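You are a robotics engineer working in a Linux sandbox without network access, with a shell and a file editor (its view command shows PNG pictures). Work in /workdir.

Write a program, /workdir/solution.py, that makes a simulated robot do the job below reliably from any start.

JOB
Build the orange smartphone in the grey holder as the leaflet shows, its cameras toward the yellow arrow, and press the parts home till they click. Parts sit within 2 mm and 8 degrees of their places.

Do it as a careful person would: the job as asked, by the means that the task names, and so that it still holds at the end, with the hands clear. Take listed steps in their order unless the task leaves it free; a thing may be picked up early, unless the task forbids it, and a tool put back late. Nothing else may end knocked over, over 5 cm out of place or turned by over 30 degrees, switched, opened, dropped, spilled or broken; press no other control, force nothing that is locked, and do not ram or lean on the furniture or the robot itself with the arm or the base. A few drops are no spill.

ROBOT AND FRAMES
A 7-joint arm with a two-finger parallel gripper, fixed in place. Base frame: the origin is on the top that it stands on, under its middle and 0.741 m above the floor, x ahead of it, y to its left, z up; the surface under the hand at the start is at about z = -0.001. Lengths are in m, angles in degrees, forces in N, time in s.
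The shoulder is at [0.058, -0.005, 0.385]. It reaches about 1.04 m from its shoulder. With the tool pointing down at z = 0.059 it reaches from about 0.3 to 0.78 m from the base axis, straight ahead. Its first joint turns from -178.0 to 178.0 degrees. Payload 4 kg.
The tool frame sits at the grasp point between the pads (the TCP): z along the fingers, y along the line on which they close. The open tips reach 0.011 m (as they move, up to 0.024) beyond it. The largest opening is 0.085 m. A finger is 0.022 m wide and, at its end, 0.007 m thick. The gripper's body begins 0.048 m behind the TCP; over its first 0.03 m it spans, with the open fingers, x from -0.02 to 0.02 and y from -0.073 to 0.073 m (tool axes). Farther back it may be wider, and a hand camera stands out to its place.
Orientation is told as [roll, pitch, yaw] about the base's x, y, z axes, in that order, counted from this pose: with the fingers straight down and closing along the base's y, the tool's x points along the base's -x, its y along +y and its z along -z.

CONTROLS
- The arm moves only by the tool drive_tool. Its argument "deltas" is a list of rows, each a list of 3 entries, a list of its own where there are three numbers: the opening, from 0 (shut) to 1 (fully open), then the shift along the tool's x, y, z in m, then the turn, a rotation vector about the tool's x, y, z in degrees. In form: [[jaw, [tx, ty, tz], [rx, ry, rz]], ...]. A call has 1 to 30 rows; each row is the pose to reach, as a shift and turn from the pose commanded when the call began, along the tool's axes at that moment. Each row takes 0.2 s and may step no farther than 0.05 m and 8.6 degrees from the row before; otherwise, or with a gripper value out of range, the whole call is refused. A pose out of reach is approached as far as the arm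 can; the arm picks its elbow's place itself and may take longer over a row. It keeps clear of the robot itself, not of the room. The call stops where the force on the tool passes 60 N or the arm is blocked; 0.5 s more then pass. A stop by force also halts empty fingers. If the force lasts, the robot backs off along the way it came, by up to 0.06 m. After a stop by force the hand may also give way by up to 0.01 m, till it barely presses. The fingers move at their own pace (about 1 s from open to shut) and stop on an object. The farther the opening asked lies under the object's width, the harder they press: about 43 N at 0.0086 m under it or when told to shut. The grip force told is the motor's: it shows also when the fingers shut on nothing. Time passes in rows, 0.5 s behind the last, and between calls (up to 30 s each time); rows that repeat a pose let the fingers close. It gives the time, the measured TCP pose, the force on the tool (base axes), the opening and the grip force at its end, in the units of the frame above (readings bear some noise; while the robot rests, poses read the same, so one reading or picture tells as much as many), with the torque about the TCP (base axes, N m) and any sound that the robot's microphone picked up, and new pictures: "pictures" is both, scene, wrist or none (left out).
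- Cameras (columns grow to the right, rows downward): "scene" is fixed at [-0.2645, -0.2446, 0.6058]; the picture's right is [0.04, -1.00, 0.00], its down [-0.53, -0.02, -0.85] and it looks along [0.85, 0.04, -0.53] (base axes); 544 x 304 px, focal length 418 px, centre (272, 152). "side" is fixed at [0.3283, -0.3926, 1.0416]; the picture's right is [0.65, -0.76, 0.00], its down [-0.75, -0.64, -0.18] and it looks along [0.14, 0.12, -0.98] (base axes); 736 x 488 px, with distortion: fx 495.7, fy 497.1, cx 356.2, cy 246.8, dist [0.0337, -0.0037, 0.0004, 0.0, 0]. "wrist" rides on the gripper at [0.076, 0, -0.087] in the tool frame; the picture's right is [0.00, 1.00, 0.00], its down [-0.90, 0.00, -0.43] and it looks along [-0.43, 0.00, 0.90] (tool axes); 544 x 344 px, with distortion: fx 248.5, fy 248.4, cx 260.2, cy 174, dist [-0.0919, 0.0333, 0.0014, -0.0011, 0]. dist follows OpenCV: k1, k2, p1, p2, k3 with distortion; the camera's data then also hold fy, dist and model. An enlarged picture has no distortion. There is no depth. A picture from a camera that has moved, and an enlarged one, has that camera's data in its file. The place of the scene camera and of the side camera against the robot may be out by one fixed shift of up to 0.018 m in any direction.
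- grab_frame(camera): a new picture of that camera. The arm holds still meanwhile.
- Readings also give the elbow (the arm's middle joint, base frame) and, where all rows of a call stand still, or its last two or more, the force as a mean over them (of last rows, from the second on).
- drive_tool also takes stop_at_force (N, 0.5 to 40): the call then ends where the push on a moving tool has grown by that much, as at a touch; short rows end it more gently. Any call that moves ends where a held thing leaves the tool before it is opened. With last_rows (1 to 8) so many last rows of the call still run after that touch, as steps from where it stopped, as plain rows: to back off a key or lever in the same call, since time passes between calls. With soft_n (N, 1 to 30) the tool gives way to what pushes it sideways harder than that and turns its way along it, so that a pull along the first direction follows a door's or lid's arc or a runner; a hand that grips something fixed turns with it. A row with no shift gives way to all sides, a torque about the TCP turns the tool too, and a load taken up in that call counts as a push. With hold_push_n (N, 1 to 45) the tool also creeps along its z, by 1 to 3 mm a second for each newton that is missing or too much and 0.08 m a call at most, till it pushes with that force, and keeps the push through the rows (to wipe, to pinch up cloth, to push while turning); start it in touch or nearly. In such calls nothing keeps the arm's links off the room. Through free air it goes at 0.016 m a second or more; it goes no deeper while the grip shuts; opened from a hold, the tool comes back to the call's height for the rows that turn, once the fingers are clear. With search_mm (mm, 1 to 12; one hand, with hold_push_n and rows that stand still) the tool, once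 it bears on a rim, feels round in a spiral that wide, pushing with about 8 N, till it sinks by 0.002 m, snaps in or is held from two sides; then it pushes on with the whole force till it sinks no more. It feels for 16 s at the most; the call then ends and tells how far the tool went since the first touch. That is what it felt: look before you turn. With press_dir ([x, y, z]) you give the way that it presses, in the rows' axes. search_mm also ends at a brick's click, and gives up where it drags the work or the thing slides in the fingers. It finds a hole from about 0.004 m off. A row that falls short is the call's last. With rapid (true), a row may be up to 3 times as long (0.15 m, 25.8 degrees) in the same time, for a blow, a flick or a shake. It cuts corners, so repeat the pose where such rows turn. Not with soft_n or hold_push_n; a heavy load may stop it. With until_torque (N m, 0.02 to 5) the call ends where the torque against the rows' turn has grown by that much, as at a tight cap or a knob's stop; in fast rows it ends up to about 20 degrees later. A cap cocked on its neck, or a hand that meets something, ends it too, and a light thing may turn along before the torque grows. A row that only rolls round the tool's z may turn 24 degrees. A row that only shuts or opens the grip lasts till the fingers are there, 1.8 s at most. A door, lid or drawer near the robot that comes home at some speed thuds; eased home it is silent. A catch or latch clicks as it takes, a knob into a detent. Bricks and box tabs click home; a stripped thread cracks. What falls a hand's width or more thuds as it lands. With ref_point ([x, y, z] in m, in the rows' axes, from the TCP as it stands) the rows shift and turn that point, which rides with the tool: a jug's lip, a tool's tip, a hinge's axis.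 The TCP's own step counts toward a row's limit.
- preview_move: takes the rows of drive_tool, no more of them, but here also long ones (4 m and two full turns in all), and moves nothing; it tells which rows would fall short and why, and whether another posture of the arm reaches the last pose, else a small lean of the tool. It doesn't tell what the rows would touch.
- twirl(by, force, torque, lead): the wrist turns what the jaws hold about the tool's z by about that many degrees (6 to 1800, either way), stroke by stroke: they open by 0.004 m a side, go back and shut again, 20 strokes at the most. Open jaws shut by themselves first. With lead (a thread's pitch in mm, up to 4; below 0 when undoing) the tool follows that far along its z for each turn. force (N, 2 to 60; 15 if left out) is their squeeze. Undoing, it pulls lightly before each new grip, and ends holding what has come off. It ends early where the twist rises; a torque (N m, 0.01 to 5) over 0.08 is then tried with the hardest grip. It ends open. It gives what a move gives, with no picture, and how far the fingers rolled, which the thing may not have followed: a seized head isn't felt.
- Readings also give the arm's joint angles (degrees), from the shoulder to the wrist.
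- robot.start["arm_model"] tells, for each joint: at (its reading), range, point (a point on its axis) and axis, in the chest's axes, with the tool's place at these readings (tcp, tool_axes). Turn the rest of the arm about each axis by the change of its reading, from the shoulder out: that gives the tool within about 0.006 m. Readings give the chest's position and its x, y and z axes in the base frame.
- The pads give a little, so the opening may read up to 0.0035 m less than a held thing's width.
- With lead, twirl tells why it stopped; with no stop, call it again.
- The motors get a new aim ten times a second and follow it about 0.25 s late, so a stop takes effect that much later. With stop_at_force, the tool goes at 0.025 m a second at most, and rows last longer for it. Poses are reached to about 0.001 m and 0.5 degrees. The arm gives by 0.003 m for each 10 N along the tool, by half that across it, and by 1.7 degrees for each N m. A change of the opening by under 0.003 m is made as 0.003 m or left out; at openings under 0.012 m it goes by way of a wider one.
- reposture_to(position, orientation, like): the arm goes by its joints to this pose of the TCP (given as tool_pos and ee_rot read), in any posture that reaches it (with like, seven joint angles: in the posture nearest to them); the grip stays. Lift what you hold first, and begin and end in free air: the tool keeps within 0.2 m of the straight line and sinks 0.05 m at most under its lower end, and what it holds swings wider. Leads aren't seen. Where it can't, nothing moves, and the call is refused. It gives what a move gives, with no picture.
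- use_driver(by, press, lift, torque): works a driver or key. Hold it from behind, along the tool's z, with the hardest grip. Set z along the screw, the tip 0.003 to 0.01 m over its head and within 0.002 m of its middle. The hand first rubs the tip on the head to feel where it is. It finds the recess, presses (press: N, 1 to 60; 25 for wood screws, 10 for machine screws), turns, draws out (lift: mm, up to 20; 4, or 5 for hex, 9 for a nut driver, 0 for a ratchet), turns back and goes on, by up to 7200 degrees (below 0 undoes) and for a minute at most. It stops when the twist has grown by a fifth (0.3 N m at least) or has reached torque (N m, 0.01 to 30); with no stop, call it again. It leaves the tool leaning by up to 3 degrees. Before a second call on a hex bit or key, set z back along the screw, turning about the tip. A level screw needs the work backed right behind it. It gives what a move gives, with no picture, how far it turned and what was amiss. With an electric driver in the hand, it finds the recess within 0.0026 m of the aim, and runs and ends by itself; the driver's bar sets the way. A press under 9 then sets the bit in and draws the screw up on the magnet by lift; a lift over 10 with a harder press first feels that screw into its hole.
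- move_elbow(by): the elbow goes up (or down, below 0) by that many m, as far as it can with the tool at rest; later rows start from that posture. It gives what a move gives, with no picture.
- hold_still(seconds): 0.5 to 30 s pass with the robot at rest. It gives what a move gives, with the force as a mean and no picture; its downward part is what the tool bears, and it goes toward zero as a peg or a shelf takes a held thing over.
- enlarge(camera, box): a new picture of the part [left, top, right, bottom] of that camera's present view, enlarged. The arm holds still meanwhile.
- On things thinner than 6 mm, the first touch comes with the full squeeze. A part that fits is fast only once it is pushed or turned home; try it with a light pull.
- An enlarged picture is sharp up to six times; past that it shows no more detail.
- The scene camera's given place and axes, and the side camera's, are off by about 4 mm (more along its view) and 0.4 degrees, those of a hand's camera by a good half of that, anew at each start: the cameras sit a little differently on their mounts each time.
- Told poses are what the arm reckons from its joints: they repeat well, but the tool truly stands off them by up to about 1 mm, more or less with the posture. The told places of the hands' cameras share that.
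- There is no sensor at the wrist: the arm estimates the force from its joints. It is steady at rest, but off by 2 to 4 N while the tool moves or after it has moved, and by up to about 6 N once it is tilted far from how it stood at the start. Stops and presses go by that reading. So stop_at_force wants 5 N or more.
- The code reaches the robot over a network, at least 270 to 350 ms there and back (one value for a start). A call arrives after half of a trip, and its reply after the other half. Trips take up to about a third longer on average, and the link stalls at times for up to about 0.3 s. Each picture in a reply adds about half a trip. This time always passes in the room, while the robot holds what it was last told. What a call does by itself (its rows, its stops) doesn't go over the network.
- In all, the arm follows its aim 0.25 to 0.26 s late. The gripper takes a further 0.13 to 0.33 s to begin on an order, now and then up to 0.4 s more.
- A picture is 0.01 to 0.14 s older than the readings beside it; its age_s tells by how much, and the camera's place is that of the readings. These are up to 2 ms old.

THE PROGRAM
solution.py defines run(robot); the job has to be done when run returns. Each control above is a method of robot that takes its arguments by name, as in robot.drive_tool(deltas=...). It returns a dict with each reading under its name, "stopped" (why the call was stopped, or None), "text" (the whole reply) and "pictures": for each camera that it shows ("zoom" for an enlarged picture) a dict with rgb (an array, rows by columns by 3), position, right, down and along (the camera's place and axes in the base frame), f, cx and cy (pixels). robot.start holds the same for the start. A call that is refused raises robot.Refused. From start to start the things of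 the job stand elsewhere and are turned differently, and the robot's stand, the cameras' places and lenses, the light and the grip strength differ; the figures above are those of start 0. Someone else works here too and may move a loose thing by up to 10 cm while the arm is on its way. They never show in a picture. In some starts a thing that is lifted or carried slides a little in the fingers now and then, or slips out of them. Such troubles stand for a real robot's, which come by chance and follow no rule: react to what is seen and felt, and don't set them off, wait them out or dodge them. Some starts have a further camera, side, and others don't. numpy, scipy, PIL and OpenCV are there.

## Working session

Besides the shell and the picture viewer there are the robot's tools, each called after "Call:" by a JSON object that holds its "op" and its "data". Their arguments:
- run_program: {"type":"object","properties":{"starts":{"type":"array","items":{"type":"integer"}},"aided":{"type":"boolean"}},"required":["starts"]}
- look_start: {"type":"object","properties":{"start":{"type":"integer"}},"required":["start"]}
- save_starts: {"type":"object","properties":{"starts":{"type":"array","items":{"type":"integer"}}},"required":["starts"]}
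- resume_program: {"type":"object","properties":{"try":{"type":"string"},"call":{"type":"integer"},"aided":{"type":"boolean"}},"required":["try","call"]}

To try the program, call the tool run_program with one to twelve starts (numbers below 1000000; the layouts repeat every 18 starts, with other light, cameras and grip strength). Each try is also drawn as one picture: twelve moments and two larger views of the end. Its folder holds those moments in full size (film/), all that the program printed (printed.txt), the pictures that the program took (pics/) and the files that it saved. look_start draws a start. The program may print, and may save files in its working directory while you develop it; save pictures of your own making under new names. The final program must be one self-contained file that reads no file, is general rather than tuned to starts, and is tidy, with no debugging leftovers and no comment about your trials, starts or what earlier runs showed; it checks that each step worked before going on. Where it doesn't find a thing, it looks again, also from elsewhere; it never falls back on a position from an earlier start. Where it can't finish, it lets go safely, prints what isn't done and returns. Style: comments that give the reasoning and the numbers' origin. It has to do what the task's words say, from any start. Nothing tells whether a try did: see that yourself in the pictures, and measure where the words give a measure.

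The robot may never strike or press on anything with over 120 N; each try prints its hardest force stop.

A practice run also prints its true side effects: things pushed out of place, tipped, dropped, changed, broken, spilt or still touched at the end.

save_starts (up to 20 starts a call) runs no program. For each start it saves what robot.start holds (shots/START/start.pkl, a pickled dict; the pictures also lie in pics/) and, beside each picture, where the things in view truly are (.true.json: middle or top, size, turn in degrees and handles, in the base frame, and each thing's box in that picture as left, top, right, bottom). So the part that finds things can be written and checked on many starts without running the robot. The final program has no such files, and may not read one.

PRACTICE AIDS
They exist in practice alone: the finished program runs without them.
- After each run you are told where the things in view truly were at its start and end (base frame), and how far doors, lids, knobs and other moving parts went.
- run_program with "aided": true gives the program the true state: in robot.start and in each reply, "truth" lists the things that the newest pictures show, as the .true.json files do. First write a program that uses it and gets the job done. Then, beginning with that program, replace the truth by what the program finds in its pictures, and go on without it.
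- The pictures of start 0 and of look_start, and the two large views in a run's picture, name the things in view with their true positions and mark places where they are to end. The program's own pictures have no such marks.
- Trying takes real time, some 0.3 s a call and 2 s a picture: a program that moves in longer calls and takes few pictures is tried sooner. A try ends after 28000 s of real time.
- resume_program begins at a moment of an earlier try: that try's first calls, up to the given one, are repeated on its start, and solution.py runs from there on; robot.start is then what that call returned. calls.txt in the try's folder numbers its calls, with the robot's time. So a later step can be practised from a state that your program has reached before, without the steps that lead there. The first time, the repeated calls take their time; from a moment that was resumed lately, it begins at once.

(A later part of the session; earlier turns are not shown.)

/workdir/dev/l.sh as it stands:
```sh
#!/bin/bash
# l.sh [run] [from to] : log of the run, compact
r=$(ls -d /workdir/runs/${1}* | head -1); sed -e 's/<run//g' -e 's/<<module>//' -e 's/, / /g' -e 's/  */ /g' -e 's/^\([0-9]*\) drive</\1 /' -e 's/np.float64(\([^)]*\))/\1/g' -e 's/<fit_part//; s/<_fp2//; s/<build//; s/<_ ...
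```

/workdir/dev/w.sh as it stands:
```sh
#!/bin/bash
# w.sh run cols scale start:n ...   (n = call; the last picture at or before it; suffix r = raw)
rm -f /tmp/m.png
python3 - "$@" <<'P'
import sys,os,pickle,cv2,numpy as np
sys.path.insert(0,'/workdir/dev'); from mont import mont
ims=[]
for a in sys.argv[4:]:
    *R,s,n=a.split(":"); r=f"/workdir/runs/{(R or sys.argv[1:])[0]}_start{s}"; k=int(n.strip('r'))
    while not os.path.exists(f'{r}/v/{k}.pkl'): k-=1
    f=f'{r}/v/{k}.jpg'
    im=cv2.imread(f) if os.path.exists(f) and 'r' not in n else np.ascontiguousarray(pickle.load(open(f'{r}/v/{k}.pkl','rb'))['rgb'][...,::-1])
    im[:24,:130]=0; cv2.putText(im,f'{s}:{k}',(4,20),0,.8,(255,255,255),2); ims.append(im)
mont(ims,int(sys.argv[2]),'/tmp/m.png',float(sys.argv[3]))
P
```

```bash
cd /workdir; python3 dev/s.py 065 | grep -E '!|NUDGE|pop|start' | sed 's/ SURVEY.*//; s/.*The phone is built. !/BUILT /' | cut -c1-330; grep -h VERDICT runs/065*/log.txt | sort | uniq -c;  python3 dev/s.py 065 | grep start76 | cut -c1-600
```

```text
065_start46
065_start65
503 small shi: (y-90) !arm stopped in row 12: held thing left tool; comma
515 small shi: S@520 (y180 s13) back@522 (y180 s6 aside'tip0') !arm stopped in row 1: held thing left tool; comman
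BUILT calls 872 real 1686 cpu 185
065_start66
BUILT calls 912 real 1735 cpu 141
065_start67
BUILT calls 767 real 1422 cpu 94
065_start68
BUILT calls 889 real 1652 cpu 123
065_start69
443 main boar: (y-90) [.3 -.4 2] z-0.4 NUDGE [-.1 -.3 -1] z-0.1 snap@27
BUILT calls 859 real 1622 cpu 122
065_start70
582 battery: (y90) !arm stopped in row 7: held thing left tool; comman
705 narrow br: (y90 s3 L-12) [.6 .4 -2] z-0.3 NUDGE [.4 .1 0] z-0.2 snap@17 [.1 -.4 -0] z-1.6 [.3 -.5 0] z-1.4 [.5 -.3 0] z-1.6 ~1.0 [.4 .5 -0] z-1.8 ~1.0 [.1 .3 -0] z-1.7
BUILT calls 954 real 1802 cpu 133
065_start71
623 narrow br: (y90) [.2 .6 -0] z-0.0 snap@32 [-.1 .1 -0] z-1.5 [-.0 -1.0 0] z-0.6 NUDGE [.1 -.1 0] z-1.5 [.5 -.4 0] z-1.6 ~0.7 [-.3 .4 0] z-1.7 ~0.7 [.1 .4 -0] z-1.5
738 orange co: (y90) ~1.4 slide1.8 [.7 -1.1 -1] z0.2 NUDGE [.6 -.7 -1] z0.0 NUDGE [.4 -.5 0] z-0.0 snap@16
BUILT calls 867 real 1606 cpu 121
065_start72
541 battery: (y0 d2) [-.2 .0 0] z-0.1 snap@20 pop@1 z-0.2 NUDGE [-.6 -.3 -0] z-0.1 snap@18 ~1.1
764 orange co: (y90) ~1.9 slide1.8 [-.7 -.5 0] z0.0 NUDGE [-.2 -.1 0] z-0.0 snap@22
844 camera gl: (y90) !arm stopped in row 5: held thing left tool; comman
BUILT calls 911 real 1696 cpu 103
065_start73
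502 small shi: (y-90) !small shield is not where it was
550 small shi: (y180) !arm stopped in row 9: held thing left tool; comman
582 small shi: (y180) !small shield is not where it was
591 small shi: S@609 (y-90) back@611 (y-90 aside'tip0') !fingers missed small shield
617 small shi: (y180 aside'tip0') back@619 (y180 aside'tip0') !fingers missed small shield
627 small shi: (y180 aside'tip0') back@629 (y180 aside'tip0') !fingers missed small shield
636 small shi: (y90 aside'tip0') back@638 (y90 aside'tip0') z2.0 DRAG S@664 (y90) back@666 (y90 aside'tip0') !fingers missed small shield
673 small shi: (y180 aside'tip0') back@675 (y180 aside'tip0') !fingers missed small shield
683 small shi: (y180 aside'tip0') back@685 (y180 aside'tip0') !fingers missed small shield
693 small shi: (y-90 aside'tip0') !small shield is not where it was
699 small shi: !small shield is not in sight
829 small shi: S@965 (y-90) !small shield is not where it was
971 small shi: !                                                        ^^^^^^^^^^ !calls 1067 real 2702 cpu 915
065_start74
587 narrow br: (y180 s15 L8 d4) [.4 .6 3] z-0.3 NUDGE [-.1 -.0 -0] z-0.1 snap@26 [.1 -.2 -0] z-1.6 [.1 -.1 -0] z-1.5 [.2 -.5 -0] z-1.6 [-.1 .2 2] z-1.6 ~0.7 [.5 .2 0] z-1.5
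BUILT calls 795 real 1461 cpu 98
065_start76
      1    # RES true end VERDICT [('fingerprint sensor', None), ('camera glass', None)]
      8    # RES true end VERDICT [('orange cover', None), ('fingerprint sensor', None), ('camera glass', None)]
065_start76 SURVEY@63['frame'] !frame is not in sight !hand met something SURVEY@238['frame'] !frame is not in sight !Stopping: work could not be made out. !Not fitted: frame, headphone jack, earpiece, front camera, rear ca !calls 340 real 792 cpu 228
```

```bash
cd /workdir && dev/l.sh 065_start76 1 12 | cut -c1-200; dev/l.sh 065_start73 502 612 | grep 'RES search\|RES exam\|>>>\|RES plan' | cut -c1-130; dev/w.sh 065 3 0.9 76:4r 76:6r 76:9r 73:504 73:506 73:552 73:584 73:611 73:612r
```

```text
2 follow<travel<oversee<find_holder 11 t 4.7 [338.4 -433.8 310.0] [0.0 0.0 32.6] F [-0.7 -0.1 0.8] o 0.0 31.7 [-60 33 -4 80 2 68 -92] 
3 look<oversee<find_holder<prepare<_prep2 {box: [0 0 544 344]}
7 follow<travel<oversee<tiles 10 t 11.5 [326.5 -298.7 309.9] [-0.2 0.0 41.7] F [0.3 -0.4 1.5] o 0.0 32.1 [-53 18 -6 103 2 58 -92] 
8 look<oversee<tiles<survey {box: [0 0 544 344]}
12 follow<travel<oversee<tiles 12 t 18.4 [214.2 -444.2 310.1] [0.2 0.3 19.2] F [1.1 -0.2 0.7] o 0.0 32.1 [-69 27 3 90 -1 64 -89] 
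 # RES plan small shield 0 [403.15 39.29 6.69 -43.41 0.0] (w 14 yaw -90 shift 0.0 lean 0 foot 0 turn 0 doubts 0)
 # RES examine 504 0 [402.01 38.32 9.12 -43.49 0.0]
 # RES plan small shield 0 [402.01 38.32 9.12 -43.49 0.0] (w 14 yaw -90 shift 0.0 lean 0 foot 0 turn 0 doubts 0)
>>> the small shield is not where it was
 # RES search 530 [553.6 -220.09 28.46 -56.88 0.0] cpu 95
 # RES plan small shield 0 [553.6 -220.09 28.46 -56.88 0.0] (w 16 yaw 0 shift 5.5 lean 0 foot 0 turn 0 doubts 0)
 # RES examine 532 1 [554.72 -220.24 28.46 -55.76 0.0]
 # RES plan small shield 1 [554.72 -220.24 28.46 -55.76 0.0] (w 16.0 yaw 180 shift 5.5 lean 65 foot 0 turn tip-57 doubts 0)
 # RES examine 538 1 [554.52 -220.48 28.46 -56.11 0.0]
 # RES plan small shield 1 [554.52 -220.48 28.46 -56.11 0.0] (w 16.0 yaw 180 shift 5.5 lean 65 foot 0 turn tip-57 doubts 0)
 # RES plan small shield 0 [367.59 -259.6 -0.03 -115.13 0.0] (w 16 yaw 180 shift 0.0 lean 0 foot 0 turn 0 doubts 0)
 # RES examine 552 0 [367.03 -262.86 -0.04 -114.3 0.0]
 # RES plan small shield 0 [367.03 -262.86 -0.04 -114.3 0.0] (w 16 yaw 180 shift 0.0 lean 0 foot 0 turn 0 doubts 0)
>>> the arm stopped in row 9: the held thing left the tool; the commanded pose is now the measured one
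 # RES search 566 [491.27 -234.67 25.46 -81.12 0.0] cpu 125
 # RES plan small shield 0 [491.27 -234.67 25.46 -81.12 0.0] (w 14 yaw 90 shift 13.9 lean 0 foot 0 turn 0 doubts 0)
 # RES examine 568 1 [490.46 -234.87 25.46 -79.65 0.0]
 # RES plan small shield 1 [490.46 -234.87 25.46 -79.65 0.0] (w 14.0 yaw -90 shift -2.8 lean 65 foot 0 turn tip-57 doubts 0)
 # RES examine 571 1 [490.36 -234.19 25.46 -81.59 0.0]
 # RES plan small shield 1 [490.36 -234.19 25.46 -81.59 0.0] (w 14.0 yaw -90 shift -2.8 lean 65 foot 0 turn tip-57 doubts 0)
 # RES plan small shield 0 [317.95 -347.12 -0.03 21.65 0.0] (w 16 yaw 180 shift 0.0 lean 0 foot 0 turn 0 doubts 0)
>>> the small shield is not where it was
 # RES search 609 [345.18 -346.02 -0.54 -63.29 0.0] cpu 192
 # RES plan small shield 0 [345.18 -346.02 -0.54 -63.29 0.0] (w 14 yaw -90 shift 0.0 lean 0 foot 0 turn 0 doubts 0)
 # RES examine 611 1 [345.87 -347.39 -0.54 -59.5 0.0]
 # RES plan small shield 1 [345.87 -347.39 -0.54 -59.5 0.0] (w 14.0 yaw -90 shift 0.0 lean 0 foot 0 turn tip0 doubts 0)
```

View /tmp/m.png

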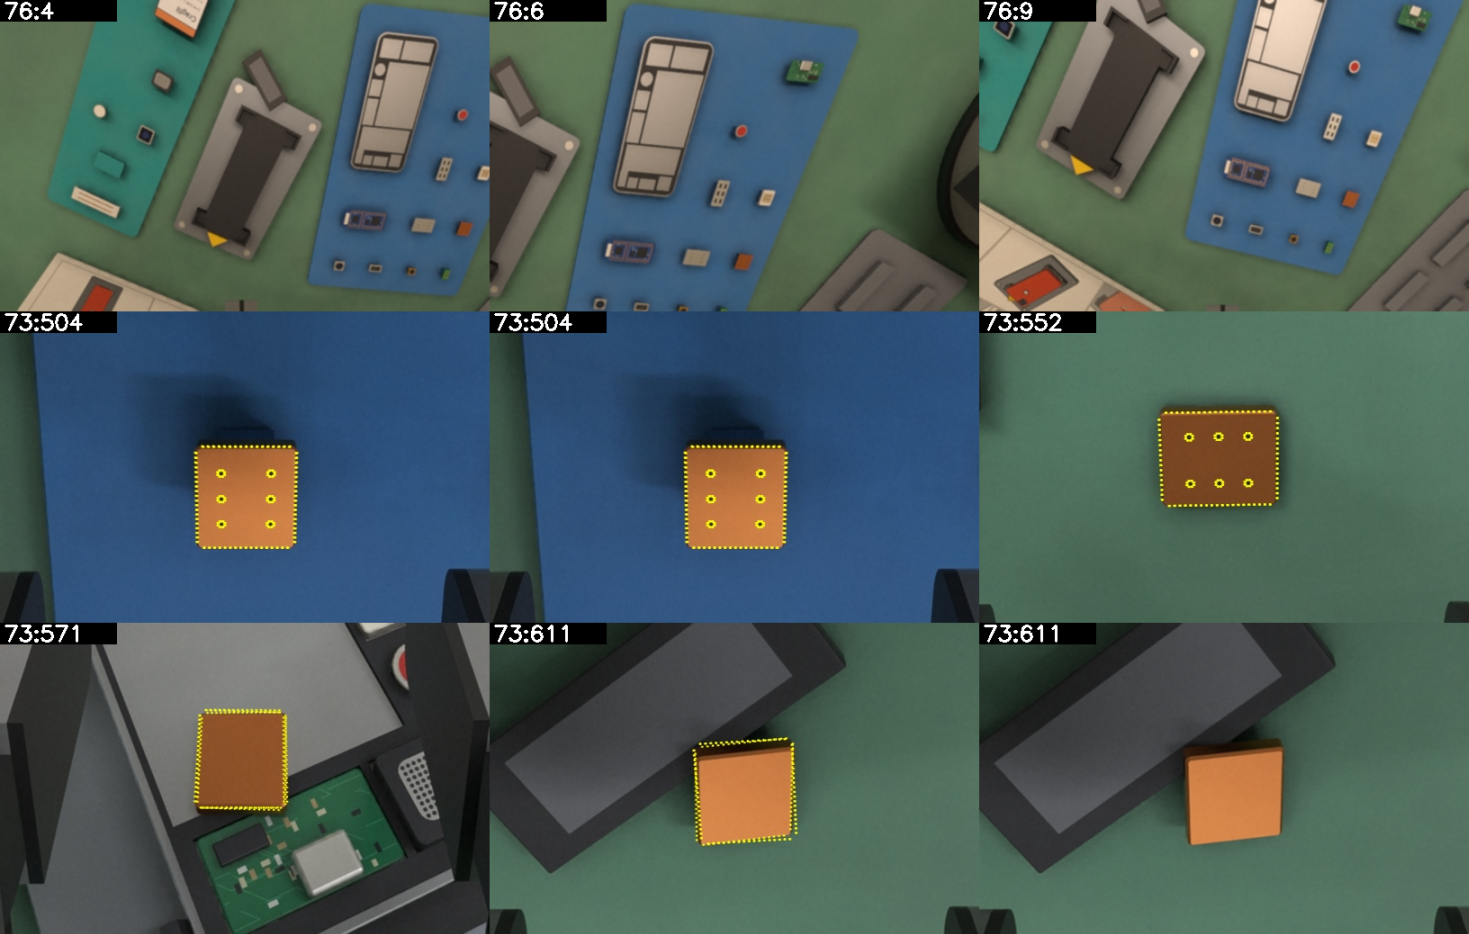

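```bash
cd /workdir; wc src/*; ls runs | tail -30; du -sh runs
```

```text
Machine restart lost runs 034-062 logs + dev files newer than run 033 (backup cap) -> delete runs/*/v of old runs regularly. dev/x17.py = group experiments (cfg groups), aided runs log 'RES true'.
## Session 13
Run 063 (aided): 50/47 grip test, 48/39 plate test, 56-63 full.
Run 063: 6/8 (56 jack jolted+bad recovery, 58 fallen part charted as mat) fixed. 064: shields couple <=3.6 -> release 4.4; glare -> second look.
   67   191  1469 src/1_geometry.py
  233  1877 12632 src/2_kit.py
  283  2005 14667 src/3_vision.py
  223  1472 11358 src/4_arm.py
  325  2722 20056 src/5_bench.py
  626  4762 36628 src/6_job.py
 1757 13029 96810 total
063_start50
063_start56
063_start57
063_start58
063_start59
063_start60
063_start61
063_start62
063_start63
064_start14
064_start3
064_start47
064_start49
064_start5
064_start50
064_start51
064_start6
064_start9
065_start46
065_start65
065_start66
065_start67
065_start68
065_start69
065_start70
065_start71
065_start72
065_start73
065_start74
065_start76
10G	runs
```

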